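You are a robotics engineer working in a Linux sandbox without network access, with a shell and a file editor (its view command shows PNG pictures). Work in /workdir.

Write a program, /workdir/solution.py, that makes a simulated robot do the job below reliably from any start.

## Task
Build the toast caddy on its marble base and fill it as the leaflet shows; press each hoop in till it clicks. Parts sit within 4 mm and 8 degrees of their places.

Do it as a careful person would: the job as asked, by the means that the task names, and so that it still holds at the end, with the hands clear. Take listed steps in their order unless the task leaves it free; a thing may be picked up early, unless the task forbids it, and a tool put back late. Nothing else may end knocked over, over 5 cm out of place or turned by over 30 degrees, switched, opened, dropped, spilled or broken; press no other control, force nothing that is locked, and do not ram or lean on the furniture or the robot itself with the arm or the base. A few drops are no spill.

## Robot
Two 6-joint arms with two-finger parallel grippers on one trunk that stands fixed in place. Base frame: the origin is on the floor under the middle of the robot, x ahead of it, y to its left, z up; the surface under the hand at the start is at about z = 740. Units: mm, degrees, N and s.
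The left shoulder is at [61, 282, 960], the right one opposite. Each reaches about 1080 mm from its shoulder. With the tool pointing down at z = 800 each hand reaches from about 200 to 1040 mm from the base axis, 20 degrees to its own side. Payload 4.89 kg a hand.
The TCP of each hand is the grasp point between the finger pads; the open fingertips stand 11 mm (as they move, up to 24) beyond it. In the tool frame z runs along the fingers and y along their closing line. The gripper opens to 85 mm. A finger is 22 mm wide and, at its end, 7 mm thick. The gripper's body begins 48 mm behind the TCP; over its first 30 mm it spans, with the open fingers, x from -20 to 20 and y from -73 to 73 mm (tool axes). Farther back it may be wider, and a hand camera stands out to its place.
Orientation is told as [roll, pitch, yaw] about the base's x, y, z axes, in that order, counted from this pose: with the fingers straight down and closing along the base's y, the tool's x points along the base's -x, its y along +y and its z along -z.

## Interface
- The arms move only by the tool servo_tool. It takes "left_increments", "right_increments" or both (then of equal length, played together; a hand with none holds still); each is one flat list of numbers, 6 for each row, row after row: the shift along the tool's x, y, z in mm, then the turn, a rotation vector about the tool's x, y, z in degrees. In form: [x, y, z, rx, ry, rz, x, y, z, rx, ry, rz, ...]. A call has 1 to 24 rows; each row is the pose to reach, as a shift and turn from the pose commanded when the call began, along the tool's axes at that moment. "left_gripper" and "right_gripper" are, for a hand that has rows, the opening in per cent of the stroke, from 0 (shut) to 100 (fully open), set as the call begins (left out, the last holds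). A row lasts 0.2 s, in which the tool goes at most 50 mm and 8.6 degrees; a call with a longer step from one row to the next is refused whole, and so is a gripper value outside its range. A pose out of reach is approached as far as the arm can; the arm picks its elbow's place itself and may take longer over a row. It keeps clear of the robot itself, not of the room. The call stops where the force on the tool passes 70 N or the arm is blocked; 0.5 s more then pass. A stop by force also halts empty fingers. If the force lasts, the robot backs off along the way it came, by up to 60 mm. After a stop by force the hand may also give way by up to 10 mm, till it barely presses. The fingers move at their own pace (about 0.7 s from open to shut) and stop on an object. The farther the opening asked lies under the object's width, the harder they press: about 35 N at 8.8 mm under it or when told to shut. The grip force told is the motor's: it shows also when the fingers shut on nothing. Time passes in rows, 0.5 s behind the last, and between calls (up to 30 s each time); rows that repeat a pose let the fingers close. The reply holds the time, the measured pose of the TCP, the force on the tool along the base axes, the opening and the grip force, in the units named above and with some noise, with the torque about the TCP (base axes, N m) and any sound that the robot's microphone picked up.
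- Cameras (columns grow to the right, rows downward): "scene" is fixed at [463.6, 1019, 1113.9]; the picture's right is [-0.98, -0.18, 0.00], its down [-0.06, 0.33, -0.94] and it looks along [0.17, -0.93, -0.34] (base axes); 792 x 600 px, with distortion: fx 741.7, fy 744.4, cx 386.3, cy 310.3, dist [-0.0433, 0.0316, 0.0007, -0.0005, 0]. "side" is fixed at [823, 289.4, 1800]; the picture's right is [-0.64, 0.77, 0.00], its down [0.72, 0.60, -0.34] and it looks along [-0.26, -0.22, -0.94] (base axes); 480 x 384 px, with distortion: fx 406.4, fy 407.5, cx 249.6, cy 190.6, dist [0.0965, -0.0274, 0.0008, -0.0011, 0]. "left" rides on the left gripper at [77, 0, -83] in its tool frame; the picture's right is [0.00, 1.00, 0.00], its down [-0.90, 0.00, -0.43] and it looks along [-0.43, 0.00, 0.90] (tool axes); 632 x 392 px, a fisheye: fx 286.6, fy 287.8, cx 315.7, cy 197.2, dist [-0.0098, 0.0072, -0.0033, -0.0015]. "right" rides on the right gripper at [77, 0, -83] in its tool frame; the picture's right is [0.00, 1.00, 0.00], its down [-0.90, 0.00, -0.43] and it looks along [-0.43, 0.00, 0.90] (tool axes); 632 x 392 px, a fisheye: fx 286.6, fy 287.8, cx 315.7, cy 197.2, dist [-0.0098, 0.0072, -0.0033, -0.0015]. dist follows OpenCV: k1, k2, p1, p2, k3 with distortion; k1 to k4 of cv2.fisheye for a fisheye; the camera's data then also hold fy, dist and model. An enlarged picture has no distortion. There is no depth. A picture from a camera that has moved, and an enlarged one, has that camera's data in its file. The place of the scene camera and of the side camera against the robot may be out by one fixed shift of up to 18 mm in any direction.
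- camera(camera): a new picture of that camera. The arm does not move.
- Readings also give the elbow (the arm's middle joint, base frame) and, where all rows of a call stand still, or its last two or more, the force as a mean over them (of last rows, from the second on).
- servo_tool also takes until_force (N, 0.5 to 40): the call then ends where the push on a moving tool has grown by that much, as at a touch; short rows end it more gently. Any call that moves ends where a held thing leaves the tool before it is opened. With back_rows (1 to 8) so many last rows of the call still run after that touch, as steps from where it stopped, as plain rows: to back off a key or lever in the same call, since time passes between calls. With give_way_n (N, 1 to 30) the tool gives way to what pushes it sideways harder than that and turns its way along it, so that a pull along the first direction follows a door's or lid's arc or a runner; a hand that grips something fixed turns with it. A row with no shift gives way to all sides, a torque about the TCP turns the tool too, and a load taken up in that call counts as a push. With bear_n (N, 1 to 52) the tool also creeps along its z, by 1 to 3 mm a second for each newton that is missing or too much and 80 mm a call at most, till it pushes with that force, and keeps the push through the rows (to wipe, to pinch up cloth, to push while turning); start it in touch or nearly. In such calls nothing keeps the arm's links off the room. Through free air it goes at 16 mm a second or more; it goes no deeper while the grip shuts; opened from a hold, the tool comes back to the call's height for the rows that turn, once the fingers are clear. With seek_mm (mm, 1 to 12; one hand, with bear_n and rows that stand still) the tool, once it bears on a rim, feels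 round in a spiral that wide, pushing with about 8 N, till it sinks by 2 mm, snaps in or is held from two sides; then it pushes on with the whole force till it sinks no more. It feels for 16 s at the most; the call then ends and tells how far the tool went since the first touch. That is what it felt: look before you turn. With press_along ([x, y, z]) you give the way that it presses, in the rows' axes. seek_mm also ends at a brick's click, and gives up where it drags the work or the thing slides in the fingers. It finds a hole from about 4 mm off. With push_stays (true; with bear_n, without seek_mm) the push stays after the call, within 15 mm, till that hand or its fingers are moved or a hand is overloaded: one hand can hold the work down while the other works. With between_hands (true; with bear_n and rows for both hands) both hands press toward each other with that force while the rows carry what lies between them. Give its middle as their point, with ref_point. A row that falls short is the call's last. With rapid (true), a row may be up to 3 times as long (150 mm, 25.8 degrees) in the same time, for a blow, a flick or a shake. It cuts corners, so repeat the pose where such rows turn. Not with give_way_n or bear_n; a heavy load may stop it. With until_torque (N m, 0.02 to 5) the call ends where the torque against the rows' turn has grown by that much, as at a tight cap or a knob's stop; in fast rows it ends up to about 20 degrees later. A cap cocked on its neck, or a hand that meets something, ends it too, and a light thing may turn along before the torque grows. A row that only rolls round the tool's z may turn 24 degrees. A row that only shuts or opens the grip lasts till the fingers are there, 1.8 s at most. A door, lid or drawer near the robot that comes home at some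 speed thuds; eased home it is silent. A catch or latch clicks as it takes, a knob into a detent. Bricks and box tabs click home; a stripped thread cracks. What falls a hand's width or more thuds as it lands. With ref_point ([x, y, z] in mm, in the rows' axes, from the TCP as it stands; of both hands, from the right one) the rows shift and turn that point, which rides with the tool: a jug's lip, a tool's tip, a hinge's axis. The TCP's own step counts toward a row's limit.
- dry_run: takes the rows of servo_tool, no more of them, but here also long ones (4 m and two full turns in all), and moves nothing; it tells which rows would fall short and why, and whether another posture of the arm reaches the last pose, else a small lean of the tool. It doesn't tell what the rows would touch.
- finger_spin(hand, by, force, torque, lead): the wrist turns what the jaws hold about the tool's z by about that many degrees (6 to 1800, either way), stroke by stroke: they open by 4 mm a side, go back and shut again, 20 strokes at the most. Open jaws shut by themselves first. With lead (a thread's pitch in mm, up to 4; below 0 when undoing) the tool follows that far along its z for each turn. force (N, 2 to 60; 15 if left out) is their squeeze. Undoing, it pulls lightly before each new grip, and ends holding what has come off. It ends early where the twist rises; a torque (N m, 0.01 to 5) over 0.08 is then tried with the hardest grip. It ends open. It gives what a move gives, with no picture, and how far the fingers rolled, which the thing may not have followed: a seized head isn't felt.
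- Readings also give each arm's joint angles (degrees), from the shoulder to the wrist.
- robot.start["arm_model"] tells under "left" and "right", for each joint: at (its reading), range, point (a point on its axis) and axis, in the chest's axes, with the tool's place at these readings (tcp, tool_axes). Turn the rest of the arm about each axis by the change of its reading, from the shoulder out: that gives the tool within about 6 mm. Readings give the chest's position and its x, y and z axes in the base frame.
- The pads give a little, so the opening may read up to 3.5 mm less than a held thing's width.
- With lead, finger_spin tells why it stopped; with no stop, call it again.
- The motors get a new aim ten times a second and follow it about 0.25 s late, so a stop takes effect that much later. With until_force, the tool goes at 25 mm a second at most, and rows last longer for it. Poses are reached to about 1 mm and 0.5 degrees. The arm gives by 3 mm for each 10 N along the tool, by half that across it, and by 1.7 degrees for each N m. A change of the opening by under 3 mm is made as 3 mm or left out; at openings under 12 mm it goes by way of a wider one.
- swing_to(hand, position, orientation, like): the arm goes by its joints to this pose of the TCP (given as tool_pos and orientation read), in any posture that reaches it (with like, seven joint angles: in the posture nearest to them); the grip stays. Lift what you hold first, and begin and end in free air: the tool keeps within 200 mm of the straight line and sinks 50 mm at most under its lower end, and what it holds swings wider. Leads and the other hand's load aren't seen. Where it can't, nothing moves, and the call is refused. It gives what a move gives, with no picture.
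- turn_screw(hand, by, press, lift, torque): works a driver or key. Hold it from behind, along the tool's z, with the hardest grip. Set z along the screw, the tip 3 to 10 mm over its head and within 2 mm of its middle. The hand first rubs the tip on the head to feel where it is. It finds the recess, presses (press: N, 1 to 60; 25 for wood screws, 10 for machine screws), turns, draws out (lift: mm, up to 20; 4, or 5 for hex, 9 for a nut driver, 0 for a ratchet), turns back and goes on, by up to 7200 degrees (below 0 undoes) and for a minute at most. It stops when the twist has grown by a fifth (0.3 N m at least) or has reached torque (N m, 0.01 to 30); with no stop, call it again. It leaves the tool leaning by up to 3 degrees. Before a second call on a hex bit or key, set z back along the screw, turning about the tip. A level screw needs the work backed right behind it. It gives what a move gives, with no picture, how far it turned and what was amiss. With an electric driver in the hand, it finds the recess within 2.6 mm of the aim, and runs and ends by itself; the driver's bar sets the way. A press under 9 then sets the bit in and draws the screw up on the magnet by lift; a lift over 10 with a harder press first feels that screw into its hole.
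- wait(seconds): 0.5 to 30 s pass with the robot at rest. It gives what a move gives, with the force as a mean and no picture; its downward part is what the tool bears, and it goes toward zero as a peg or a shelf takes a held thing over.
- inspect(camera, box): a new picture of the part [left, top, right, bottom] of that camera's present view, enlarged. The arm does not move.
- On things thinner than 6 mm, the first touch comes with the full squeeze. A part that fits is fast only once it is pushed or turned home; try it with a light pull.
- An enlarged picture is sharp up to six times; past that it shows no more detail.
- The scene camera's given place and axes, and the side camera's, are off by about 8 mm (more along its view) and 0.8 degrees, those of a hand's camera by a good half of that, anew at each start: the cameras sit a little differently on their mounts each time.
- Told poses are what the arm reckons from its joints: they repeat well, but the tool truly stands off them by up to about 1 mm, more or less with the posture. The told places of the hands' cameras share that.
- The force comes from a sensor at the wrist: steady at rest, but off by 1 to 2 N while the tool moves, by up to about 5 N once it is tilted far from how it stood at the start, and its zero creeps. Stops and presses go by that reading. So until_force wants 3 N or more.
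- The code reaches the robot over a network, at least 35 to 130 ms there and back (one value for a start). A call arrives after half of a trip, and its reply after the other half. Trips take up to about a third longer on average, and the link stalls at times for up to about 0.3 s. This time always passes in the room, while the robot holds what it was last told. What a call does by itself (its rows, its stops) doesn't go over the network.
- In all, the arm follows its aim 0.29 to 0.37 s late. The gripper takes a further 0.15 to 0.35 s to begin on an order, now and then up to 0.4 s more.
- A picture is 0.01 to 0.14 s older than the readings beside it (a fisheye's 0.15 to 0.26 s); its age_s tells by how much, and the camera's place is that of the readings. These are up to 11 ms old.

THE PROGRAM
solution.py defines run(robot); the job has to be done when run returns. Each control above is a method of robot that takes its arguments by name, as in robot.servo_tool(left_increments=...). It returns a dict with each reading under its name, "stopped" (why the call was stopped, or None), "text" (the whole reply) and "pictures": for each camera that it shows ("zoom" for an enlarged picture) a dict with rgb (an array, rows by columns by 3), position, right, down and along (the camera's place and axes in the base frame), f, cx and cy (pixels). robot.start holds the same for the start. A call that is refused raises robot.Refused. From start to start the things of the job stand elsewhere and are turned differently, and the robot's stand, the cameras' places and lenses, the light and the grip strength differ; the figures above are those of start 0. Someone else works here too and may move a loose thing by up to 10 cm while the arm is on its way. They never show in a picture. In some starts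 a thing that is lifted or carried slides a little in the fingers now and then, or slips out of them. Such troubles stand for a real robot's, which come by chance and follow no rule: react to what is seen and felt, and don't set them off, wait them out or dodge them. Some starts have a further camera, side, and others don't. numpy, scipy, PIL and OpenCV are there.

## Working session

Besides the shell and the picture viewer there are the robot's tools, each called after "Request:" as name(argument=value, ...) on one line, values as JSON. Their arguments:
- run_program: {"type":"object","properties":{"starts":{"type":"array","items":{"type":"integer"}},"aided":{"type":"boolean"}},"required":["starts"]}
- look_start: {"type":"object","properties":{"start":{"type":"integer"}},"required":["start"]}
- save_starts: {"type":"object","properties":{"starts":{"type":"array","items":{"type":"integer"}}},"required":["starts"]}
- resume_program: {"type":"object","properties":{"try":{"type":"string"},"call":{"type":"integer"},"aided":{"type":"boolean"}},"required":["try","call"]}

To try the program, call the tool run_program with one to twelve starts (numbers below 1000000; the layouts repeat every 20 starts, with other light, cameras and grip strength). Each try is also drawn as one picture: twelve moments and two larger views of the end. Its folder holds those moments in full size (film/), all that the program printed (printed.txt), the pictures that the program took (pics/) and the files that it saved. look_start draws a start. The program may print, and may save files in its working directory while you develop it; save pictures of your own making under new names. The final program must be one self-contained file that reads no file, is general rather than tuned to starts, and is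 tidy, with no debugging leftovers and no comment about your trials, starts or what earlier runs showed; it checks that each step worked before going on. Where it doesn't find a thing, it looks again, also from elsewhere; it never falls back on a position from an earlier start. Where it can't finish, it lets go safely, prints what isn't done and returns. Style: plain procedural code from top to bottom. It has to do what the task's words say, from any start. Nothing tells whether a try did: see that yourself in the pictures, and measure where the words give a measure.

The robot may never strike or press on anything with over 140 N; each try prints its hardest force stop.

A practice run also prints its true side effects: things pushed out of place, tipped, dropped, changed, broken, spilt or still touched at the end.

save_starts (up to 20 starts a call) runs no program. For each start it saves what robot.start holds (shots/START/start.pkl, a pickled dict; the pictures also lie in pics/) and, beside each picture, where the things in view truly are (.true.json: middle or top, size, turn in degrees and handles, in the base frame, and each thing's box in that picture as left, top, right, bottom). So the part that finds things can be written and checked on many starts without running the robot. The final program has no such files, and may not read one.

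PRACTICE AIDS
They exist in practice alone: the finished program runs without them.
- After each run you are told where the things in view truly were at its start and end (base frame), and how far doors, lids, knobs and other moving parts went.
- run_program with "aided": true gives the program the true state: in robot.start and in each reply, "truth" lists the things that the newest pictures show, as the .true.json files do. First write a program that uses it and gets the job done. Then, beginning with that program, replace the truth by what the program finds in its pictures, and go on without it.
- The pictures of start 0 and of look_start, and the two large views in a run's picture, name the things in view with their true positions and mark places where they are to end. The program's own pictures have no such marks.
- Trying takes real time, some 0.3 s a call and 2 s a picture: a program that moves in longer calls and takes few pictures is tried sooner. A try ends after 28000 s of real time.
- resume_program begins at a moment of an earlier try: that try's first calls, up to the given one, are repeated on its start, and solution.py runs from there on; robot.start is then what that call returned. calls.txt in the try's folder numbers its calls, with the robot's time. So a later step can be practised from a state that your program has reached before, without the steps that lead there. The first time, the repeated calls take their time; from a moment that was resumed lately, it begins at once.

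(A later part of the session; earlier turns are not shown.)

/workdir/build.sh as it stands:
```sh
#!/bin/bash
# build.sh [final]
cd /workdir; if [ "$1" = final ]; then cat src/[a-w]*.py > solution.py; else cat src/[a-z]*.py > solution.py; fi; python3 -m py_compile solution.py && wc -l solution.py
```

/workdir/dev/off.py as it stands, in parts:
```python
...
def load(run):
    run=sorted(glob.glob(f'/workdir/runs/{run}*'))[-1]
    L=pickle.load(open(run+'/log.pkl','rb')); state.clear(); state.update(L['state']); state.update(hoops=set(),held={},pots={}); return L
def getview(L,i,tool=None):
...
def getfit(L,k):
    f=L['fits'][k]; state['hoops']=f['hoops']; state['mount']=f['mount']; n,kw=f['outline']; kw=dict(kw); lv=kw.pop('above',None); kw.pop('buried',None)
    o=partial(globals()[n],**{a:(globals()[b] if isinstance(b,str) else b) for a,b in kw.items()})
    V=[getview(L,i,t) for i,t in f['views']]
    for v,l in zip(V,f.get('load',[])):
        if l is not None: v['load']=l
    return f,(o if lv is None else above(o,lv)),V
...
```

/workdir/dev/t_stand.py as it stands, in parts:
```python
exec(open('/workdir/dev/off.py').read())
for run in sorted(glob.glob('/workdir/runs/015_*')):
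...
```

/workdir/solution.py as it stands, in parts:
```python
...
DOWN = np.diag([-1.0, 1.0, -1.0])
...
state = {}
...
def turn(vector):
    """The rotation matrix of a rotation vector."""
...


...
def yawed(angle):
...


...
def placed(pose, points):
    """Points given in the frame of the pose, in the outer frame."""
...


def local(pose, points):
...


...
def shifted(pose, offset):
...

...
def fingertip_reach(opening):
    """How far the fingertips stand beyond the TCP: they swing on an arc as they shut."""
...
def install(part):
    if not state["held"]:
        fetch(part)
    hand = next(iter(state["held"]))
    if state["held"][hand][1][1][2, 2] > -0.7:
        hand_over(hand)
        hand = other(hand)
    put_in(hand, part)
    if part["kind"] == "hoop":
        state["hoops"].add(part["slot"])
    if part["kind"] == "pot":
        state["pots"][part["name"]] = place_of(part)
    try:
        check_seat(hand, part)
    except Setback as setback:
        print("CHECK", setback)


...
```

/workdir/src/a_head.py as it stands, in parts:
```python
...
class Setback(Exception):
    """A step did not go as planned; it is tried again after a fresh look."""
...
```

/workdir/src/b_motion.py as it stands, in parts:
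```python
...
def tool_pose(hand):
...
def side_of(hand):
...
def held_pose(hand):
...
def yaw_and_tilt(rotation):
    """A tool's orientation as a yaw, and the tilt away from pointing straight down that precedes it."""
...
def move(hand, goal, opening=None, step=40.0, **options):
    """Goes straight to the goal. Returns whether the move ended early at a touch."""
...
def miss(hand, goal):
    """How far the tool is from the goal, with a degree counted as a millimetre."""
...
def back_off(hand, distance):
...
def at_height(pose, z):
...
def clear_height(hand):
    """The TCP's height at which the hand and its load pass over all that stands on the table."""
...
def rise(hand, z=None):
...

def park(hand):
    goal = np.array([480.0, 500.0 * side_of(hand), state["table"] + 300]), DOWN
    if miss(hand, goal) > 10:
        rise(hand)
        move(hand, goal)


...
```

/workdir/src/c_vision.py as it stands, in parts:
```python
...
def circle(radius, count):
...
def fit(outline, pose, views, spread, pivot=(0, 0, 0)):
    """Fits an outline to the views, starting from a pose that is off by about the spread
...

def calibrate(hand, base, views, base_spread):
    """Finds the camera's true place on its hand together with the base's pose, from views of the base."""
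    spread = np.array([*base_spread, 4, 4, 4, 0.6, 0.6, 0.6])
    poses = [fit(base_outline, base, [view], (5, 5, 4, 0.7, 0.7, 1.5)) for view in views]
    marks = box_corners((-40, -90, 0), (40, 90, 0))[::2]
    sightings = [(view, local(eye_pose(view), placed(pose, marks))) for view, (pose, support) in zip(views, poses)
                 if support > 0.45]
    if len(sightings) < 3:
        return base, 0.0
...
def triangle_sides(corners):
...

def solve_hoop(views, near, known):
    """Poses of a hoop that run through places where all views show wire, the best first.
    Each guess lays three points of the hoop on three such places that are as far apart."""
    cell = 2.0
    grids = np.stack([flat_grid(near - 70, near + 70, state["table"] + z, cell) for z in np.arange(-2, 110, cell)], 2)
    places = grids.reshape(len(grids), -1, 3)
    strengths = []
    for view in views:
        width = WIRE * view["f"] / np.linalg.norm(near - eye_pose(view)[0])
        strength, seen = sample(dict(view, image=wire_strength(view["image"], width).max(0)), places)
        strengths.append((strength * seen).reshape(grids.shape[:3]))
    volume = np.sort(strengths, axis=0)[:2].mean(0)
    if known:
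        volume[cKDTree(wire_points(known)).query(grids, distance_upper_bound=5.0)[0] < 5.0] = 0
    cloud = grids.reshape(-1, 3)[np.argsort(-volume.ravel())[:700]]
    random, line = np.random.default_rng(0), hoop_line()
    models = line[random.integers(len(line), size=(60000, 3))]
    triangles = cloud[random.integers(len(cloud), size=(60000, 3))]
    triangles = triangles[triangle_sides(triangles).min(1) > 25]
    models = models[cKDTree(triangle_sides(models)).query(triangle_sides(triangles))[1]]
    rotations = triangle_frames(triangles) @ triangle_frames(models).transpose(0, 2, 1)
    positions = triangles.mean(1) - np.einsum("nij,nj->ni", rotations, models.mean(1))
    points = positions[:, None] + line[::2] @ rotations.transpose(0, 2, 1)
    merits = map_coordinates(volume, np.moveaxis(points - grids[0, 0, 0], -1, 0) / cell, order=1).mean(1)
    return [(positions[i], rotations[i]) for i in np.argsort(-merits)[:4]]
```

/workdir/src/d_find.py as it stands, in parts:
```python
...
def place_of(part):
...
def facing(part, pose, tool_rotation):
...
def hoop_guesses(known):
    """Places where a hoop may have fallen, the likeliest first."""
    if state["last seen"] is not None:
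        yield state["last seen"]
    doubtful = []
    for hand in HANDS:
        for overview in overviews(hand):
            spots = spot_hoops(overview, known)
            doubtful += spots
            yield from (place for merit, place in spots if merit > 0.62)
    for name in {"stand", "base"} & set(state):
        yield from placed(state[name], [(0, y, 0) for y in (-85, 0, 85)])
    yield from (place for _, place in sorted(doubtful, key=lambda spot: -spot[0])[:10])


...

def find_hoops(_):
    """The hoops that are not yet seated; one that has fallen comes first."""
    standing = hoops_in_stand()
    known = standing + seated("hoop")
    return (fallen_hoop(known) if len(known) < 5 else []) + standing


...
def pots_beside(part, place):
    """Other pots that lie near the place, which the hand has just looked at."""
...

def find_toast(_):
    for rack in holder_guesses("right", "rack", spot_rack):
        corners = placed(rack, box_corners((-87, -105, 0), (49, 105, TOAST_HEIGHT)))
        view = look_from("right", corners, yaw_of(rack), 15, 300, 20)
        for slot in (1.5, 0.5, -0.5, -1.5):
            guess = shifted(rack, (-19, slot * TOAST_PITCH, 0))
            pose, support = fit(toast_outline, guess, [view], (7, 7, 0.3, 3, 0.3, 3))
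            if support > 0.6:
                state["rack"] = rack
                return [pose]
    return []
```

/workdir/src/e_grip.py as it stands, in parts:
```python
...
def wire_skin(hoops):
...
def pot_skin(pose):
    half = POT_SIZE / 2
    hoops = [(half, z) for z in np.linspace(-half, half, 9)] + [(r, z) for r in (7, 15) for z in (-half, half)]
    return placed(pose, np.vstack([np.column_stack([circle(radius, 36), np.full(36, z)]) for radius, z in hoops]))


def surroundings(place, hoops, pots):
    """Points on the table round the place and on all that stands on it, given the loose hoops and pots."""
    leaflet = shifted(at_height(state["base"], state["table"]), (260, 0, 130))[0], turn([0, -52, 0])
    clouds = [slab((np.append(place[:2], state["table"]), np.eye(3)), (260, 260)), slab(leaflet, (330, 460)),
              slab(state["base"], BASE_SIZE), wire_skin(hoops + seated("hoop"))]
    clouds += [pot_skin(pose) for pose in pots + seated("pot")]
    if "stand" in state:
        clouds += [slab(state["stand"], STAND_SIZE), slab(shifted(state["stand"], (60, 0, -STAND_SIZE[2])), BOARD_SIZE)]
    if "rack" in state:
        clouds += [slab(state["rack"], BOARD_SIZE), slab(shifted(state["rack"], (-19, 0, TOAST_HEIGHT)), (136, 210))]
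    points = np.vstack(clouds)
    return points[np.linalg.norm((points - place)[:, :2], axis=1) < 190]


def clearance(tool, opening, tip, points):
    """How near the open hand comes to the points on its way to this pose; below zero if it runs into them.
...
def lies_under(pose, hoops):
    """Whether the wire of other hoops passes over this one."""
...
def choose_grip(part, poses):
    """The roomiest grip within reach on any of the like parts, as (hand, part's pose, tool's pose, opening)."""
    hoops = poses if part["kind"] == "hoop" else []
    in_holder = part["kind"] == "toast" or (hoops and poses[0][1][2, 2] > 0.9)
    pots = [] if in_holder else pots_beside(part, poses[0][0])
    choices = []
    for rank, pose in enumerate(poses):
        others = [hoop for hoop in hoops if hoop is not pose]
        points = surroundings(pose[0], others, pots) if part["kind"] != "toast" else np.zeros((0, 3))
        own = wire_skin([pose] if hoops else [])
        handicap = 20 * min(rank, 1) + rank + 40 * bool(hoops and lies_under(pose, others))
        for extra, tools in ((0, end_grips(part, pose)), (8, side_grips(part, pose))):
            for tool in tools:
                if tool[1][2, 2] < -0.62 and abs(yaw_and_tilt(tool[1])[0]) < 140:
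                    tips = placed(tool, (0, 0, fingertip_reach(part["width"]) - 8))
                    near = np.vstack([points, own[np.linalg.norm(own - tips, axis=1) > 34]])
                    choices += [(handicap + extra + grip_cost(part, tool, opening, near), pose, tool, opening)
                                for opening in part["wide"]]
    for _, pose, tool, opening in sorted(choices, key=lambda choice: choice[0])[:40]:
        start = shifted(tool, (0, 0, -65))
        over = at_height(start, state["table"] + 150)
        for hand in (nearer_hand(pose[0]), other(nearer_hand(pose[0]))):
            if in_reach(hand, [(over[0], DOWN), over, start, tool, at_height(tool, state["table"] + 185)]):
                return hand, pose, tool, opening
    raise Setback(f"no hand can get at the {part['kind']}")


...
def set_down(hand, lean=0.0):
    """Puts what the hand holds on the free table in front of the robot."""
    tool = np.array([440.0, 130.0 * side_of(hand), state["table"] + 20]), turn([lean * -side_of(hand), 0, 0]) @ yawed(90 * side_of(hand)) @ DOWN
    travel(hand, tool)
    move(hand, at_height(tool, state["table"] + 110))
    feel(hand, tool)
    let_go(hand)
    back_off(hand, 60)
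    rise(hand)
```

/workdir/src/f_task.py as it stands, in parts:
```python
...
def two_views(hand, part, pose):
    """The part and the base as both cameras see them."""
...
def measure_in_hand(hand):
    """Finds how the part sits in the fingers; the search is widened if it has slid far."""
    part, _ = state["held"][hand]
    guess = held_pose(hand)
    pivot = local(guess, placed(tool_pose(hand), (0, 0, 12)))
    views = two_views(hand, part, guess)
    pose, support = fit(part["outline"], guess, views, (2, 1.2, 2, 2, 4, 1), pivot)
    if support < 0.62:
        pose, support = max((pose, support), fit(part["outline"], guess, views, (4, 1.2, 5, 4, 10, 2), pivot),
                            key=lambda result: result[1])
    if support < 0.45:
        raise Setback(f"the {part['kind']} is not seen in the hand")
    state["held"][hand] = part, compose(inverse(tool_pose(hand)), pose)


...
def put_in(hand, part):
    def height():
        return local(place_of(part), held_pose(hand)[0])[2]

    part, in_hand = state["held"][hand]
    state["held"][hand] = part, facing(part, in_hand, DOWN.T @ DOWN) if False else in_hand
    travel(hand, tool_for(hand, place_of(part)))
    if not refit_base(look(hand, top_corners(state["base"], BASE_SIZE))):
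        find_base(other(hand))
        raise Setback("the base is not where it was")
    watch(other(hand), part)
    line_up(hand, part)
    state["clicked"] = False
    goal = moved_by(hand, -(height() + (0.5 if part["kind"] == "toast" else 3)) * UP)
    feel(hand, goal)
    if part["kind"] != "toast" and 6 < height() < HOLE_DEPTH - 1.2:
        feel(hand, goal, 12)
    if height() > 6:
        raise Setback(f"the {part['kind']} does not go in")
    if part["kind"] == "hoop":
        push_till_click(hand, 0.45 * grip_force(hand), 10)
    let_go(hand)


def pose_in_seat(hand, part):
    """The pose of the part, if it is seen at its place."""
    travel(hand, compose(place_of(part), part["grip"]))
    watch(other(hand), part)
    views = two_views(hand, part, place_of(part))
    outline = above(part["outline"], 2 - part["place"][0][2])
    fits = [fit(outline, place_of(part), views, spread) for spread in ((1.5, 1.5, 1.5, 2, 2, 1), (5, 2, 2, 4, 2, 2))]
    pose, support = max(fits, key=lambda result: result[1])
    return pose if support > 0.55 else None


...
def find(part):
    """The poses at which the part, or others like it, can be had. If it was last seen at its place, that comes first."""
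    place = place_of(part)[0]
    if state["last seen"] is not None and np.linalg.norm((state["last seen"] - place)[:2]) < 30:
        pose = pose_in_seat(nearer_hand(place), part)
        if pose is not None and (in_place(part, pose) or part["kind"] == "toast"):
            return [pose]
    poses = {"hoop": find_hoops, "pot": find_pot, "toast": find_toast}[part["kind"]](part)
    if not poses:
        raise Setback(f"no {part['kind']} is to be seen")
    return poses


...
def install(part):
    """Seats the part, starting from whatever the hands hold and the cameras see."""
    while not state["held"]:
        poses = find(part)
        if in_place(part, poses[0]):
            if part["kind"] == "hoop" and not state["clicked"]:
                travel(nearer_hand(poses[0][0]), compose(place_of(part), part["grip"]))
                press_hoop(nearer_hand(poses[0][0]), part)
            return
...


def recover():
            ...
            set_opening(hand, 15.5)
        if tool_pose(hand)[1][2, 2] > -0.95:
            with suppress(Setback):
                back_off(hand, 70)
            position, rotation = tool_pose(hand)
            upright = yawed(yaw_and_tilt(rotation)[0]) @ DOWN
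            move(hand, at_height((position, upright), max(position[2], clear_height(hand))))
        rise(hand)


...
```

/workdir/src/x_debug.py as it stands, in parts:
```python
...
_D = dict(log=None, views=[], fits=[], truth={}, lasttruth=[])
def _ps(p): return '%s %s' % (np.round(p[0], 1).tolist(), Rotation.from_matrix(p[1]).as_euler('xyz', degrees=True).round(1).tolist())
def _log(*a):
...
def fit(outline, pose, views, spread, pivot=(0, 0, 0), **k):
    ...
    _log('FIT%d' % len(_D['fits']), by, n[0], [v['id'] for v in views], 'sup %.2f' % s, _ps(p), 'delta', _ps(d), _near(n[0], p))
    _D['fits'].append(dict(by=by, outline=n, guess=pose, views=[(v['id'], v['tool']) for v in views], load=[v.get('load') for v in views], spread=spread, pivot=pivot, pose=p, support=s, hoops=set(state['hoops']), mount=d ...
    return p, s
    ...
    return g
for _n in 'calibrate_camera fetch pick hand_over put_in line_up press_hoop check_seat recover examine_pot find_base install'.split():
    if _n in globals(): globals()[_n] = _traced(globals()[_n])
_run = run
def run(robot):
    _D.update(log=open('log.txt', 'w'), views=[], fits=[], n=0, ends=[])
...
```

```bash
cd /workdir && python3 - <<'E'
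def sub(p,*pairs):
    s=open(p).read()
    for a,b in pairs:
        assert s.count(a)==1,(p,a,s.count(a)); s=s.replace(a,b)
    open(p,'w').write(s)
sub('src/b_motion.py',('''def park(hand):
    goal = np.array([480.0, 500.0 * side_of(hand), state["table"] + 300]), DOWN
    if miss(hand, goal) > 10:
        rise(hand)
        move(hand, goal)
''','''def parking(hand):
    return np.array([480.0, 500.0 * side_of(hand), state["table"] + 300]), DOWN


def park(hand):
    if miss(hand, parking(hand)) > 10:
        rise(hand)
        move(hand, parking(hand))
'''))
sub('src/c_vision.py',('''def calibrate(hand, base''','''def fit_or_widen(outline, pose, views, spread, pivot=(0, 0, 0)):
    """Like `fit`, but searches farther afield if the result is poor."""
    result = fit(outline, pose, views, spread, pivot)
    if result[1] > 0.62:
        return result
    return max(result, fit(outline, pose, views, 2.5 * np.array(spread), pivot), key=lambda fitted: fitted[1])


def calibrate(hand, base'''))
sub('src/d_find.py',('''    for name in {"stand", "base"} & set(state):
        yield from placed(state[name], [(0, y, 0) for y in (-85, 0, 85)])
''','''    for name in ("base", "stand"):
        if name in state:
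            yield from placed(state[name], [(0, y, 0) for y in (-85, 0, 85)])
'''),('def find_hoops(_)','def find_hoops()'),('def find_toast(_)','def find_toast()'))
sub('src/e_grip.py',('''    in_holder = part["kind"] == "toast" or (hoops and poses[0][1][2, 2] > 0.9)
    pots = [] if in_holder else pots_beside(part, poses[0][0])
''','''    first = placed(poses[0], part["box"].mean(0))
    pots = pots_beside(part, first) if first[2] < state["table"] + 38 else []
'''),('''        points = surroundings(pose[0], others, pots) if part["kind"] != "toast" else np.zeros((0, 3))
        own = wire_skin([pose] if hoops else [])
        handicap = 20 * min(rank, 1) + rank + 40 * bool(hoops and lies_under(pose, others))
''','''        points, own = surroundings(pose[0], others, pots), wire_skin([pose] if hoops else [])
        handicap = 40 * lies_under(pose, others) + (10 + 0.4 * np.linalg.norm((pose[0] - first)[:2]) if rank else 0)
'''),('return hand, pose, tool, opening','return hand, facing(part, pose, tool[1]), tool, opening'),
('''    """Puts what the hand holds on the free table in front of the robot."""
    tool = np.array([440.0, 130.0 * side_of(hand), state["table"] + 20]), turn([lean * -side_of(hand), 0, 0]) @ yawed(90 * side_of(hand)) @ DOWN
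''','''    """Puts what the hand holds on the free table in front of the robot, with the hand leaning by so many degrees."""
    side = side_of(hand)
    tool = np.array([430.0, 90.0 * side, state["table"] + 20]), turn([-side * lean, 0, 0]) @ yawed(90 * side) @ DOWN
'''),('''    hoops = [(half, z) for z in np.linspace(-half, half, 9)] + [(r, z) for r in (7, 15) for z in (-half, half)]
    return placed(pose, np.vstack([np.column_stack([circle(radius, 36), np.full(36, z)]) for radius, z in hoops]))''',
'''    bands = [(half, z) for z in np.linspace(-half, half, 9)] + [(r, z) for r in (7, 15) for z in (-half, half)]
    return placed(pose, np.vstack([np.column_stack([circle(radius, 36), np.full(36, z)]) for radius, z in bands]))'''),
('''    leaflet = shifted(at_height(state["base"], state["table"]), (260, 0, 130))[0], turn([0, -52, 0])''',
'''    leaflet = state["base"][0] + (260, 0, 108), turn([0, -52, 0])'''))
sub('src/f_task.py',('''    """Finds how the part sits in the fingers; the search is widened if it has slid far."""
    part, _ = state["held"][hand]
    guess = held_pose(hand)
    pivot = local(guess, placed(tool_pose(hand), (0, 0, 12)))
    views = two_views(hand, part, guess)
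    pose, support = fit(part["outline"], guess, views, (2, 1.2, 2, 2, 4, 1), pivot)
    if support < 0.62:
        pose, support = max((pose, support), fit(part["outline"], guess, views, (4, 1.2, 5, 4, 10, 2), pivot),
                            key=lambda result: result[1])
''','''    part, _ = state["held"][hand]
    pose = held_pose(hand)
    pivot = local(pose, placed(tool_pose(hand), (0, 0, 12)))
    pose, support = fit_or_widen(part["outline"], pose, two_views(hand, part, pose), (2, 1.2, 2, 2, 4, 1), pivot)
'''),('''    part, in_hand = state["held"][hand]
    state["held"][hand] = part, facing(part, in_hand, DOWN.T @ DOWN) if False else in_hand
''',''),('''    fits = [fit(outline, place_of(part), views, spread) for spread in ((1.5, 1.5, 1.5, 2, 2, 1), (5, 2, 2, 4, 2, 2))]
    pose, support = max(fits, key=lambda result: result[1])
''','''    pose, support = fit_or_widen(outline, place_of(part), views, (2, 1.5, 1.5, 2, 2, 1))
'''),('''    poses = {"hoop": find_hoops, "pot": find_pot, "toast": find_toast}[part["kind"]](part)
''','''    poses = {"hoop": find_hoops, "pot": partial(find_pot, part), "toast": find_toast}[part["kind"]]()
'''),('    while not state["held"]:','    if not state["held"]:'),
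('''        if tool_pose(hand)[1][2, 2] > -0.95:
            with suppress(Setback):
                back_off(hand, 70)
            position, rotation = tool_pose(hand)
            upright = yawed(yaw_and_tilt(rotation)[0]) @ DOWN
            move(hand, at_height((position, upright), max(position[2], clear_height(hand))))
        rise(hand)
''','''        if tool_pose(hand)[1][2, 2] > -0.98:
            with suppress(Setback):
                back_off(hand, 70)
                rise(hand)
            move(hand, parking(hand))
        rise(hand)
'''))
sub('src/x_debug.py',("hoops=set(state['hoops'])","hoops={q['slot'] for q in state['done'] if 'slot' in q}"),
("'calibrate_camera fetch pick hand_over put_in line_up press_hoop check_seat recover examine_pot find_base install'","'calibrate_camera pick hand_over put_in line_up press_hoop pose_in_seat recover examine_pot examine_hoop find_base install set_down withdraw'"),
("_run = run\n","""_choose = choose_grip
def choose_grip(part, poses):
    t0 = time.process_time(); r = _choose(part, poses); hand, pose, tool, opening = r
    others = [q for q in poses if np.linalg.norm(q[0] - pose[0]) > 1]
    _log('GRIP', len(poses), hand, _ps(pose), 'tool', tool[0].round(1), 'yaw/tilt', np.round(np.hstack(yaw_and_tilt(tool[1]))), 'open', opening, 'clear %.1f' % clearance(tool, opening, fingertip_reach(part['width']), surroundings(pose[0], others, [])), 'cpu %.1f' % (time.process_time() - t0))
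    return r
_run = run
"""))
sub('dev/off.py',("state['hoops']=f['hoops'];","state['done']=[dict(slot=s) for s in f['hoops']];"),("state.update(hoops=set(),held={},pots={}); return L","state.update(hoops=set(),held={},pots={},done=[]); return L"))
E
./build.sh; python3 -m pyflakes solution.py 2>/dev/null | head
```

```text
1728 solution.py
```

Request:
run_program(starts=[1,2,17], aided=true)

```text
start 1: the program ran to its end; ended at 111 s after 66 calls; force stops 0; side effects: none; picture: runs/019_start1/film.png
truly, at the start (base frame, mm): marble caddy base middle [654.0, -17.0, 751.0], turned 2.0 degrees; red jam pot middle [776.0, 102.0, 762.0], turned 2.0 degrees; blue butter pot middle [775.0, 313.0, 772.0], turned 8.0 degrees; toast triangle middle [674.0, -207.0, 788.0], turned 0.0 degrees; toast triangle middle [674.0, -273.0, 788.0], turned 0.0 degrees; toast triangle middle [674.0, -339.0, 788.0], turned 0.0 degrees; toast triangle middle [674.0, -405.0, 788.0], turned 0.0 degrees; copper hoop middle [623.0, 396.0, 783.0], turned 1.0 degrees; copper hoop middle [625.0, 346.0, 783.0], turned 1.0 degrees; copper hoop middle [626.0, 296.0, 783.0], turned 1.0 degrees; copper hoop middle [627.0, 246.0, 783.0], turned 1.0 degrees; copper hoop middle [628.0, 196.0, 783.0], turned 1.0 degrees; black parts board middle [686.0, 297.0, 752.0], turned -89.0 degrees; blue cooling board middle [693.0, -306.0, 759.0], turned -90.0 degrees; napkin middle [676.0, -570.0, 763.0], its own corners [[683.0, -585.0, 741.0], [739.0, -651.0, 745.0], [752.0, -579.0, 771.0], [557.0, -483.0, 743.0]], 23% lying open; leaflet middle [954.0, -4.0, 873.0], turned -90.0 degrees
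truly, at the end (base frame, mm): marble caddy base middle [653.0, -17.0, 751.0], turned 2.0 degrees; red jam pot middle [776.0, 102.0, 762.0], turned 2.0 degrees; blue butter pot middle [775.0, 313.0, 772.0], turned 8.0 degrees; toast triangle middle [674.0, -207.0, 788.0], turned 0.0 degrees; toast triangle middle [674.0, -273.0, 788.0], turned 0.0 degrees; toast triangle middle [674.0, -339.0, 788.0], turned 0.0 degrees; toast triangle middle [674.0, -405.0, 788.0], turned 0.0 degrees; copper hoop middle [623.0, 396.0, 783.0], turned 1.0 degrees; copper hoop middle [625.0, 346.0, 783.0], turned 1.0 degrees; copper hoop middle [626.0, 296.0, 783.0], turned 1.0 degrees; copper hoop middle [672.0, 181.0, 760.0], turned -143.0 degrees; copper hoop middle [652.0, 31.0, 779.0], turned 2.0 degrees; leaflet middle [954.0, -4.0, 873.0], turned -90.0 degrees; napkin middle [676.0, -570.0, 763.0], its own corners [[683.0, -585.0, 741.0], [739.0, -651.0, 745.0], [752.0, -579.0, 771.0], [557.0, -483.0, 743.0]], 23% lying open; black parts board middle [686.0, 297.0, 752.0], turned -89.0 degrees; blue cooling board middle [693.0, -306.0, 759.0], turned -90.0 degrees
90 hoop 2: the hoop slipped out of the fingers
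^^^^^^^^^^^^^^^^^^^^^^^^^^^^^^^^^^
  File "solution.py", line 1705, in fit
    _log('FIT%d' % len(_D['fits']), by, n[0], [v['id'] for v in views], 'sup %.2f' % s, _ps(p), 'delta', _ps(d), _near(n[0], p))
                                                                                        ~~~^^^
  File "solution.py", line 1667, in _ps
    def _ps(p): return '%s %s' % (np.round(p[0], 1).tolist(), Rotation.from_matrix(p[1]).as_euler('xyz', degrees=True).round(1).tolist())
                                                              ~~~~~~~~~~~~~~~~~~~~^^^^^^
  File "scipy/spatial/transform/_rotation.pyx", line 1143, in scipy.spatial.transform._rotation.Rotation.from_matrix
ValueError: Non-positive determinant (left-handed or null coordinate frame) in rotation matrix 0: [[-0.99618145  0.          0.04171528]
 [ 0.          0.          0.        ]
 [-0.07662934  0.          0.00320887]].

start 2: the program ran to its end; ended at 461 s after 308 calls; force stops 0; side effects: none; picture: runs/019_start2/film.png
truly, at the start (base frame, mm): marble caddy base middle [586.0, -71.0, 751.0], turned 2.0 degrees; red jam pot middle [539.0, 416.0, 767.0], turned -171.0 degrees; blue butter pot middle [687.0, 360.0, 772.0], turned 22.0 degrees; toast triangle middle [575.0, -256.0, 788.0], turned 0.0 degrees; toast triangle middle [575.0, -322.0, 788.0], turned 0.0 degrees; toast triangle middle [575.0, -388.0, 788.0], turned 0.0 degrees; toast triangle middle [575.0, -454.0, 788.0], turned 0.0 degrees; copper hoop middle [531.0, 349.0, 783.0], turned -3.0 degrees; copper hoop middle [529.0, 299.0, 783.0], turned -3.0 degrees; copper hoop middle [526.0, 249.0, 783.0], turned -3.0 degrees; copper hoop middle [523.0, 199.0, 783.0], turned -3.0 degrees; copper hoop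 middle [520.0, 149.0, 783.0], turned -3.0 degrees; blue cooling board middle [594.0, -355.0, 759.0], turned -90.0 degrees; black parts board middle [586.0, 246.0, 752.0], turned -93.0 degrees; napkin middle [576.0, -620.0, 763.0], its own corners [[583.0, -635.0, 741.0], [639.0, -701.0, 745.0], [652.0, -629.0, 771.0], [457.0, -533.0, 743.0]], 23% lying open; leaflet middle [858.0, -53.0, 873.0], turned -90.0 degrees
truly, at the end (base frame, mm): marble caddy base middle [586.0, -72.0, 751.0], turned 2.0 degrees; red jam pot middle [588.0, -154.0, 768.0], turned -78.0 degrees; blue butter pot middle [583.0, 11.0, 768.0], turned -65.0 degrees; toast triangle middle [584.0, -35.0, 800.0], turned 2.0 degrees; toast triangle middle [585.0, -59.0, 800.0], turned 2.0 degrees; toast triangle middle [584.0, -83.0, 800.0], turned 2.0 degrees; toast triangle middle [585.0, -106.0, 800.0], turned 2.0 degrees; copper hoop middle [587.0, -120.0, 779.0], turned 2.0 degrees; copper hoop middle [586.0, -96.0, 779.0], turned 2.0 degrees; copper hoop middle [586.0, -72.0, 779.0], turned 2.0 degrees; copper hoop middle [585.0, -48.0, 779.0], turned 1.0 degrees; copper hoop middle [584.0, -24.0, 779.0], turned 1.0 degrees; napkin middle [576.0, -620.0, 763.0], its own corners [[583.0, -635.0, 741.0], [639.0, -701.0, 745.0], [652.0, -629.0, 771.0], [457.0, -533.0, 743.0]], 23% lying open; blue cooling board middle [594.0, -355.0, 759.0], turned -90.0 degrees; black parts board middle [586.0, 246.0, 752.0], turned -93.0 degrees
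461 The caddy is built and filled.

start 17: the program ran to its end; ended at 487 s after 315 calls; force stops 0; side effects: none; picture: runs/019_start17/film.png
truly, at the start (base frame, mm): marble caddy base middle [615.0, 51.0, 751.0], turned -2.0 degrees; red jam pot middle [729.0, 424.0, 772.0], turned 32.0 degrees; blue butter pot middle [715.0, 149.0, 762.0], turned 5.0 degrees; toast triangle middle [605.0, -153.0, 788.0], turned 1.0 degrees; toast triangle middle [607.0, -219.0, 788.0], turned 1.0 degrees; toast triangle middle [608.0, -285.0, 788.0], turned 1.0 degrees; toast triangle middle [610.0, -351.0, 788.0], turned 1.0 degrees; copper hoop middle [584.0, 435.0, 783.0], turned 0.0 degrees; copper hoop middle [584.0, 385.0, 783.0], turned 0.0 degrees; copper hoop middle [584.0, 335.0, 783.0], turned 0.0 degrees; copper hoop middle [584.0, 285.0, 783.0], turned 0.0 degrees; copper hoop middle [584.0, 235.0, 783.0], turned 0.0 degrees; blue cooling board middle [626.0, -252.0, 759.0], turned -89.0 degrees; black parts board middle [644.0, 335.0, 752.0], turned -90.0 degrees; napkin middle [627.0, -520.0, 763.0], its own corners [[633.0, -535.0, 741.0], [690.0, -601.0, 745.0], [702.0, -529.0, 771.0], [507.0, -433.0, 743.0]], 23% lying open
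truly, at the end (base frame, mm): marble caddy base middle [615.0, 51.0, 751.0], turned -2.0 degrees; red jam pot middle [612.0, -32.0, 768.0], turned 120.0 degrees; blue butter pot middle [618.0, 134.0, 768.0], turned -102.0 degrees; toast triangle middle [616.0, 88.0, 800.0], turned 0.0 degrees; toast triangle middle [617.0, 65.0, 800.0], turned -2.0 degrees; toast triangle middle [614.0, 41.0, 800.0], turned -1.0 degrees; toast triangle middle [614.0, 16.0, 800.0], turned 0.0 degrees; copper hoop middle [614.0, 3.0, 779.0], turned -2.0 degrees; copper hoop middle [615.0, 27.0, 779.0], turned -2.0 degrees; copper hoop middle [615.0, 51.0, 779.0], turned -2.0 degrees; copper hoop middle [616.0, 75.0, 779.0], turned -2.0 degrees; copper hoop middle [617.0, 99.0, 779.0], turned -2.0 degrees; napkin middle [627.0, -520.0, 763.0], its own corners [[633.0, -535.0, 741.0], [690.0, -601.0, 745.0], [702.0, -529.0, 771.0], [507.0, -433.0, 743.0]], 23% lying open; black parts board middle [644.0, 335.0, 752.0], turned -90.0 degrees; blue cooling board middle [626.0, -252.0, 759.0], turned -89.0 degrees
487 The caddy is built and filled.
```

```bash
cd /workdir && cat > dev/sub.py <<'E'
def sub(p,*pairs):
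    s=open(p).read()
    for a,b in pairs:
        assert s.count(a)==1,(p,a,s.count(a)); s=s.replace(a,b)
    open(p,'w').write(s)
E
python3 - <<'E'
exec(open('/workdir/dev/sub.py').read())
sub('src/c_vision.py',('''def solve_hoop(views''','''def plump(triangles):
    """The triangles that are large and not slender."""
    area = np.linalg.norm(np.cross(triangles[:, 1] - triangles[:, 0], triangles[:, 2] - triangles[:, 0]), axis=1) / 2
    return triangles[(triangle_sides(triangles).min(1) > 20) & (area > 150)]


def solve_hoop(views'''),('''    models = line[random.integers(len(line), size=(60000, 3))]
    triangles = cloud[random.integers(len(cloud), size=(60000, 3))]
    triangles = triangles[triangle_sides(triangles).min(1) > 25]
''','''    models, triangles = (plump(points[random.integers(len(points), size=(50000, 3))]) for points in (line, cloud))
'''))
E
cat > dev/y_drop.py <<'E'
# DEBUG: artificial drops. _MODE: which kinds, how often
_rnd = None
_servo0 = servo
_D['armed'] = None
_close0 = close_on
def close_on(hand, part, pose):
    global _rnd
    _close0(hand, part, pose)
    if _rnd is None: _rnd = np.random.default_rng(int(abs(state['lens']['left']['f'] * 1000)) + _SEED)
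    n = _D.setdefault('drops', {}).get(part['name'], 0)
    _D['armed'] = None
    if _rnd.random() < _RATE[part['kind']] * (0.25 if n else 1) and n < 2:
        _D['armed'] = int(_rnd.choice(_WHEN)); _D['drops'][part['name']] = n + 1
def servo(hand, rows, opening=None, **options):
    if _D['armed'] is not None and hand in state['held'] and len(state['held']) == 1:
        if _D['armed'] == 0:
            _D['armed'] = None; opening = state['held'][hand][0]['width'] + 8; options.pop('until_force', None)
            rows = list(rows)[:int(_rnd.integers(3, 8))]
            _log('DROPPING'); _servo0(hand, rows, opening, **options)
            _servo0(hand, [np.zeros(6)] * 2, 0)
            state["last seen"] = held_pose(hand)[0]; del state['held'][hand]; raise Setback('dropped')
        _D['armed'] -= 1
    return _servo0(hand, rows, opening, **options)
_parts0 = make_parts
def make_parts(): return _parts0()[_PARTS]
_run3 = run
def run(robot):
    global _rnd
    _rnd = None; _D['armed'] = None; _D['drops'] = {}
    _run3(robot)
E
cat > dev/mkdrop.sh <<'E'
#!/bin/bash
# mkdrop.sh seed hooprate potrate "when" "slice"
cd /workdir; (echo "_SEED=$1; _RATE=dict(hoop=$2,pot=$3,toast=0); _WHEN=$4; _PARTS=slice($5)"; cat dev/y_drop.py) > src/y_drop.py; ./build.sh
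E
chmod +x dev/mkdrop.sh; grep -n "servo\|>" runs/019_start2/log.txt | sed -n 20,48p | cut -c1-150
```

```text
37:  47.7 #25   servo left 15 {'until_force': 5.0} [520.8, 150.6, 826.0] [-0.4, -0.2, -2.4] F [0.2, 0.4, 0.2] w 32.4 0.1   
39:  49.2 #27   servo left 1 {'left_gripper': 0.0} [520.8, 150.5, 826.0] [-0.4, -0.2, -2.5] F [0.1, 0.2, 0.0] w 4.8 33.6   
40:  51.7 #28   servo left 9 {'until_force': 10} [520.6, 150.6, 857.6] [-0.4, -0.2, -2.4] F [0.2, 0.3, -0.8] w 4.8 33.4   
41:  51.7 #28 > put_in ['left', 'hoop 1']
42:  53.3 #29   servo left 5 {} [520.5, 150.7, 923.9] [-0.4, -0.2, -2.4] F [0.7, 0.2, -0.8] w 4.8 33.9   
43:  55.4 #30   servo left 7 {} [584.1, -23.3, 923.0] [0.4, -0.1, 2.8] F [0.2, 0.2, -0.3] w 4.8 33.0   
45:  58.7 #32   servo right 13 {'right_gripper': 100.0} [517.8, -171.4, 935.5] [0.3, -32.1, 64.1] F [0.6, -1.8, 0.1] w 85.2 0.0   
46:  58.7 #32 > line_up ['left', 'hoop 1']
47:  63.0 #33   servo left 18 {'until_force': 5.0} [585.4, -22.5, 845.3] [0.4, -0.1, 2.8] F [0.3, 0.1, 0.4] w 4.8 33.2   
51:  64.4 #36   servo left 3 {} [584.7, -24.5, 843.8] [2.2, -0.1, 1.3] F [0.2, 0.3, -0.2] w 4.8 33.9   
52:  65.7 #37   servo left 3 {} [584.9, -23.7, 844.0] [2.1, -0.1, 1.3] F [0.0, 0.4, -0.3] w 4.8 33.4   
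53:  67.8 #38   servo left 8 {'until_force': 5.0} [584.8, -23.8, 822.5] [2.2, -0.1, 1.3] F [0.2, 0.3, 0.8] w 4.8 33.4 stopped in row 8 (left hand): th
54:  68.8 #39   servo left 2 {} [585.0, -23.9, 822.4] [2.1, -0.1, 1.3] F [-0.3, 0.6, 4.8] w 4.8 33.2   
55:  69.8 #40   servo left 2 {} [585.2, -24.2, 822.2] [2.1, -0.1, 1.3] F [-1.5, 1.1, 8.8] w 4.8 33.7   
56:  70.9 #41   servo left 2 {} [584.8, -23.9, 821.1] [2.1, -0.2, 1.4] F [-2.6, 2.3, 11.8] w 4.8 33.5  snap 
57:  72.5 #42   servo left 1 {'left_gripper': 16.5} [584.7, -23.9, 821.1] [2.1, -0.2, 1.4] F [0.2, 0.4, 0.4] w 13.9 0.1   
58:  72.5 #42 > pose_in_seat ['left', 'hoop 1']
59:  74.2 #43   servo left 5 {} [584.8, -23.7, 866.9] [2.1, -0.2, 1.4] F [0.2, 0.3, -0.5] w 13.9 0.0   
60:  75.4 #44   servo left 3 {} [585.2, -23.6, 872.6] [0.0, 0.1, 1.9] F [-0.1, 0.2, -0.5] w 13.9 0.3   
64:  75.4 #46 > install ['hoop 2']
65:  78.3 #47   servo left 10 {'left_gripper': 100.0} [467.7, 216.6, 962.3] [-0.1, -4.5, 27.3] F [0.4, 0.0, -0.4] w 85.2 0.1   
73:  78.3 #49 > pick ['hoop 2', 'left', 32.0]
74:  80.6 #50   servo left 7 {'left_gripper': 37.6} [522.6, 200.2, 890.0] [0.2, -0.1, -3.6] F [-0.1, 0.6, 0.0] w 31.9 0.0   
75:  84.2 #51   servo left 15 {'until_force': 5.0} [523.0, 198.7, 825.9] [0.2, -0.1, -3.6] F [0.2, 0.0, 0.3] w 31.9 0.1   
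77:  85.9 #53   servo left 1 {'left_gripper': 0.0} [523.0, 198.7, 825.9] [0.2, -0.1, -3.6] F [0.1, 0.1, 0.2] w 4.8 33.4   
78:  88.4 #54   servo left 9 {'until_force': 10} [522.8, 198.8, 857.5] [0.2, -0.1, -3.6] F [-0.1, 0.2, -0.5] w 4.8 33.3   
79:  88.4 #54 > put_in ['left', 'hoop 2']
80:  90.0 #55   servo left 5 {} [523.1, 198.7, 923.4] [0.2, -0.1, -3.6] F [0.2, 0.0, -0.7] w 4.8 32.8   
81:  92.5 #56   servo left 9 {} [586.4, -49.3, 923.4] [0.8, 0.2, 2.1] F [0.3, 0.4, -0.3] w 4.8 32.5   
```

```bash
cd /workdir && dev/mkdrop.sh 1 0.7 0 "[0,1,1,2,2,3,4]" "0,5"
```

```text
1763 solution.py
```

Request:
run_program(starts=[1,3,6], aided=true)

```text
start 1: the program ran to its end; ended at 561 s after 325 calls; force stops 0; side effects: none; picture: runs/020_start1/film.png
truly, at the start (base frame, mm): marble caddy base middle [654.0, -17.0, 751.0], turned 2.0 degrees; red jam pot middle [776.0, 102.0, 762.0], turned 2.0 degrees; blue butter pot middle [775.0, 313.0, 772.0], turned 8.0 degrees; toast triangle middle [674.0, -207.0, 788.0], turned 0.0 degrees; toast triangle middle [674.0, -273.0, 788.0], turned 0.0 degrees; toast triangle middle [674.0, -339.0, 788.0], turned 0.0 degrees; toast triangle middle [674.0, -405.0, 788.0], turned 0.0 degrees; copper hoop middle [623.0, 396.0, 783.0], turned 1.0 degrees; copper hoop middle [625.0, 346.0, 783.0], turned 1.0 degrees; copper hoop middle [626.0, 296.0, 783.0], turned 1.0 degrees; copper hoop middle [627.0, 246.0, 783.0], turned 1.0 degrees; copper hoop middle [628.0, 196.0, 783.0], turned 1.0 degrees; black parts board middle [686.0, 297.0, 752.0], turned -89.0 degrees; blue cooling board middle [693.0, -306.0, 759.0], turned -90.0 degrees; napkin middle [676.0, -570.0, 763.0], its own corners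 [[683.0, -585.0, 741.0], [739.0, -651.0, 745.0], [752.0, -579.0, 771.0], [557.0, -483.0, 743.0]], 23% lying open; leaflet middle [954.0, -4.0, 873.0], turned -90.0 degrees
truly, at the end (base frame, mm): marble caddy base middle [653.0, -17.0, 751.0], turned 2.0 degrees; red jam pot middle [776.0, 102.0, 762.0], turned 2.0 degrees; blue butter pot middle [775.0, 321.0, 772.0], turned 9.0 degrees; toast triangle middle [674.0, -207.0, 788.0], turned 0.0 degrees; toast triangle middle [674.0, -273.0, 788.0], turned 0.0 degrees; toast triangle middle [674.0, -339.0, 788.0], turned 0.0 degrees; toast triangle middle [674.0, -405.0, 788.0], turned 0.0 degrees; copper hoop middle [655.0, -65.0, 779.0], turned -178.0 degrees; copper hoop middle [654.0, -41.0, 779.0], turned 3.0 degrees; copper hoop middle [653.0, -17.0, 779.0], turned 3.0 degrees; copper hoop middle [652.0, 7.0, 779.0], turned 2.0 degrees; copper hoop middle [651.0, 31.0, 779.0], turned -178.0 degrees; napkin middle [676.0, -570.0, 763.0], its own corners [[683.0, -585.0, 741.0], [739.0, -651.0, 745.0], [752.0, -579.0, 771.0], [557.0, -483.0, 743.0]], 23% lying open; black parts board middle [685.0, 306.0, 752.0], turned -88.0 degrees; blue cooling board middle [693.0, -306.0, 759.0], turned -90.0 degrees
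56 hoop 1: the hoop slipped out of the fingers
115 hoop 1: the hoop slipped out of the fingers
254 hoop 3: the hoop slipped out of the fingers
303 hoop 4: the hoop slipped out of the fingers
322 hoop 4: the hoop does not come free
385 hoop 5: the hoop slipped out of the fingers
449 hoop 5: the hoop slipped out of the fingers
560 The caddy is built and filled.

start 3: the program ran to its end; ended at 393 s after 225 calls; force stops 0; side effects: none; picture: runs/020_start3/film.png
truly, at the start (base frame, mm): marble caddy base middle [568.0, 26.0, 751.0], turned 0.0 degrees; red jam pot middle [675.0, 174.0, 767.0], turned -171.0 degrees; blue butter pot middle [640.0, 258.0, 772.0], turned 98.0 degrees; toast triangle middle [575.0, -156.0, 788.0], turned 0.0 degrees; toast triangle middle [575.0, -222.0, 788.0], turned 0.0 degrees; toast triangle middle [575.0, -288.0, 788.0], turned 0.0 degrees; toast triangle middle [575.0, -354.0, 788.0], turned 0.0 degrees; copper hoop middle [530.0, 445.0, 783.0], turned 0.0 degrees; copper hoop middle [530.0, 395.0, 783.0], turned 0.0 degrees; copper hoop middle [530.0, 345.0, 783.0], turned 0.0 degrees; copper hoop middle [530.0, 295.0, 783.0], turned 0.0 degrees; copper hoop middle [530.0, 245.0, 783.0], turned 0.0 degrees; black parts board middle [590.0, 345.0, 752.0], turned -90.0 degrees; blue cooling board middle [594.0, -255.0, 759.0], turned -90.0 degrees; leaflet middle [860.0, 24.0, 873.0], turned -90.0 degrees; napkin middle [576.0, -520.0, 763.0], its own corners [[583.0, -535.0, 741.0], [639.0, -601.0, 745.0], [652.0, -529.0, 771.0], [457.0, -433.0, 743.0]], 23% lying open
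truly, at the end (base frame, mm): marble caddy base middle [568.0, 25.0, 751.0], turned -1.0 degrees; red jam pot middle [675.0, 173.0, 767.0], turned -171.0 degrees; blue butter pot middle [640.0, 258.0, 772.0], turned 98.0 degrees; toast triangle middle [575.0, -156.0, 788.0], turned 0.0 degrees; toast triangle middle [575.0, -222.0, 788.0], turned 0.0 degrees; toast triangle middle [575.0, -288.0, 788.0], turned 0.0 degrees; toast triangle middle [575.0, -354.0, 788.0], turned 0.0 degrees; copper hoop middle [567.0, -23.0, 779.0], turned -1.0 degrees; copper hoop middle [568.0, 1.0, 779.0], turned -1.0 degrees; copper hoop middle [568.0, 25.0, 779.0], turned -1.0 degrees; copper hoop middle [568.0, 49.0, 779.0], turned 0.0 degrees; copper hoop middle [568.0, 73.0, 779.0], turned 0.0 degrees; napkin middle [576.0, -520.0, 763.0], its own corners [[583.0, -535.0, 741.0], [639.0, -601.0, 745.0], [652.0, -529.0, 771.0], [457.0, -433.0, 743.0]], 23% lying open; black parts board middle [590.0, 345.0, 752.0], turned -90.0 degrees; blue cooling board middle [594.0, -255.0, 759.0], turned -90.0 degrees
58 hoop 1: the hoop slipped out of the fingers
195 hoop 2: the hoop slipped out of the fingers
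246 hoop 3: the hoop slipped out of the fingers
284 hoop 4: the hoop slipped out of the fingers
338 hoop 5: the hoop slipped out of the fingers
393 The caddy is built and filled.

start 6: the program ran to its end; ended at 550 s after 297 calls; force stops 1, the hardest at 70 N; side effects: none; picture: runs/020_start6/film.png
truly, at the start (base frame, mm): marble caddy base middle [644.0, -2.0, 751.0], turned 7.0 degrees; red jam pot middle [697.0, 245.0, 772.0], turned 61.0 degrees; blue butter pot middle [705.0, 413.0, 772.0], turned 85.0 degrees; toast triangle middle [596.0, -202.0, 788.0], turned 4.0 degrees; toast triangle middle [601.0, -267.0, 788.0], turned 4.0 degrees; toast triangle middle [606.0, -333.0, 788.0], turned 4.0 degrees; toast triangle middle [612.0, -399.0, 788.0], turned 4.0 degrees; copper hoop middle [584.0, 385.0, 783.0], turned 0.0 degrees; copper hoop middle [584.0, 335.0, 783.0], turned 0.0 degrees; copper hoop middle [584.0, 285.0, 783.0], turned 0.0 degrees; copper hoop middle [584.0, 235.0, 783.0], turned 0.0 degrees; copper hoop middle [584.0, 185.0, 783.0], turned 0.0 degrees; blue cooling board middle [623.0, -299.0, 759.0], turned -86.0 degrees; black parts board middle [644.0, 285.0, 752.0], turned -90.0 degrees; napkin middle [627.0, -570.0, 763.0], its own corners [[633.0, -585.0, 741.0], [690.0, -651.0, 745.0], [702.0, -579.0, 771.0], [507.0, -483.0, 743.0]], 23% lying open; leaflet middle [896.0, -10.0, 873.0], turned -90.0 degrees
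truly, at the end (base frame, mm): marble caddy base middle [644.0, -2.0, 751.0], turned 7.0 degrees; red jam pot middle [697.0, 245.0, 772.0], turned 61.0 degrees; blue butter pot middle [705.0, 413.0, 772.0], turned 85.0 degrees; toast triangle middle [596.0, -202.0, 788.0], turned 4.0 degrees; toast triangle middle [601.0, -267.0, 788.0], turned 4.0 degrees; toast triangle middle [606.0, -333.0, 788.0], turned 4.0 degrees; toast triangle middle [612.0, -399.0, 788.0], turned 4.0 degrees; copper hoop middle [650.0, -49.0, 779.0], turned 7.0 degrees; copper hoop middle [647.0, -25.0, 779.0], turned 7.0 degrees; copper hoop middle [644.0, -2.0, 779.0], turned 7.0 degrees; copper hoop middle [642.0, 22.0, 779.0], turned 7.0 degrees; copper hoop middle [639.0, 46.0, 779.0], turned 7.0 degrees; napkin middle [627.0, -570.0, 763.0], its own corners [[633.0, -585.0, 741.0], [690.0, -651.0, 745.0], [702.0, -579.0, 771.0], [507.0, -483.0, 743.0]], 23% lying open; blue cooling board middle [623.0, -299.0, 759.0], turned -86.0 degrees; black parts board middle [644.0, 285.0, 752.0], turned -90.0 degrees
59 hoop 1: the hoop slipped out of the fingers
101 hoop 1: the fingers did not close on the hoop
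134 hoop 1: the fingers did not close on the hoop
166 hoop 1: stopped in row 1 (left hand): the force on the tool passed its limit at 70 N (the readings are from after the stop); the commanded pose is now the measured one
278 hoop 2: the hoop slipped out of the fingers
327 hoop 3: the hoop slipped out of the fingers
371 hoop 4: the hoop slipped out of the fingers
494 hoop 5: the hoop slipped out of the fingers
550 The caddy is built and filled.
```

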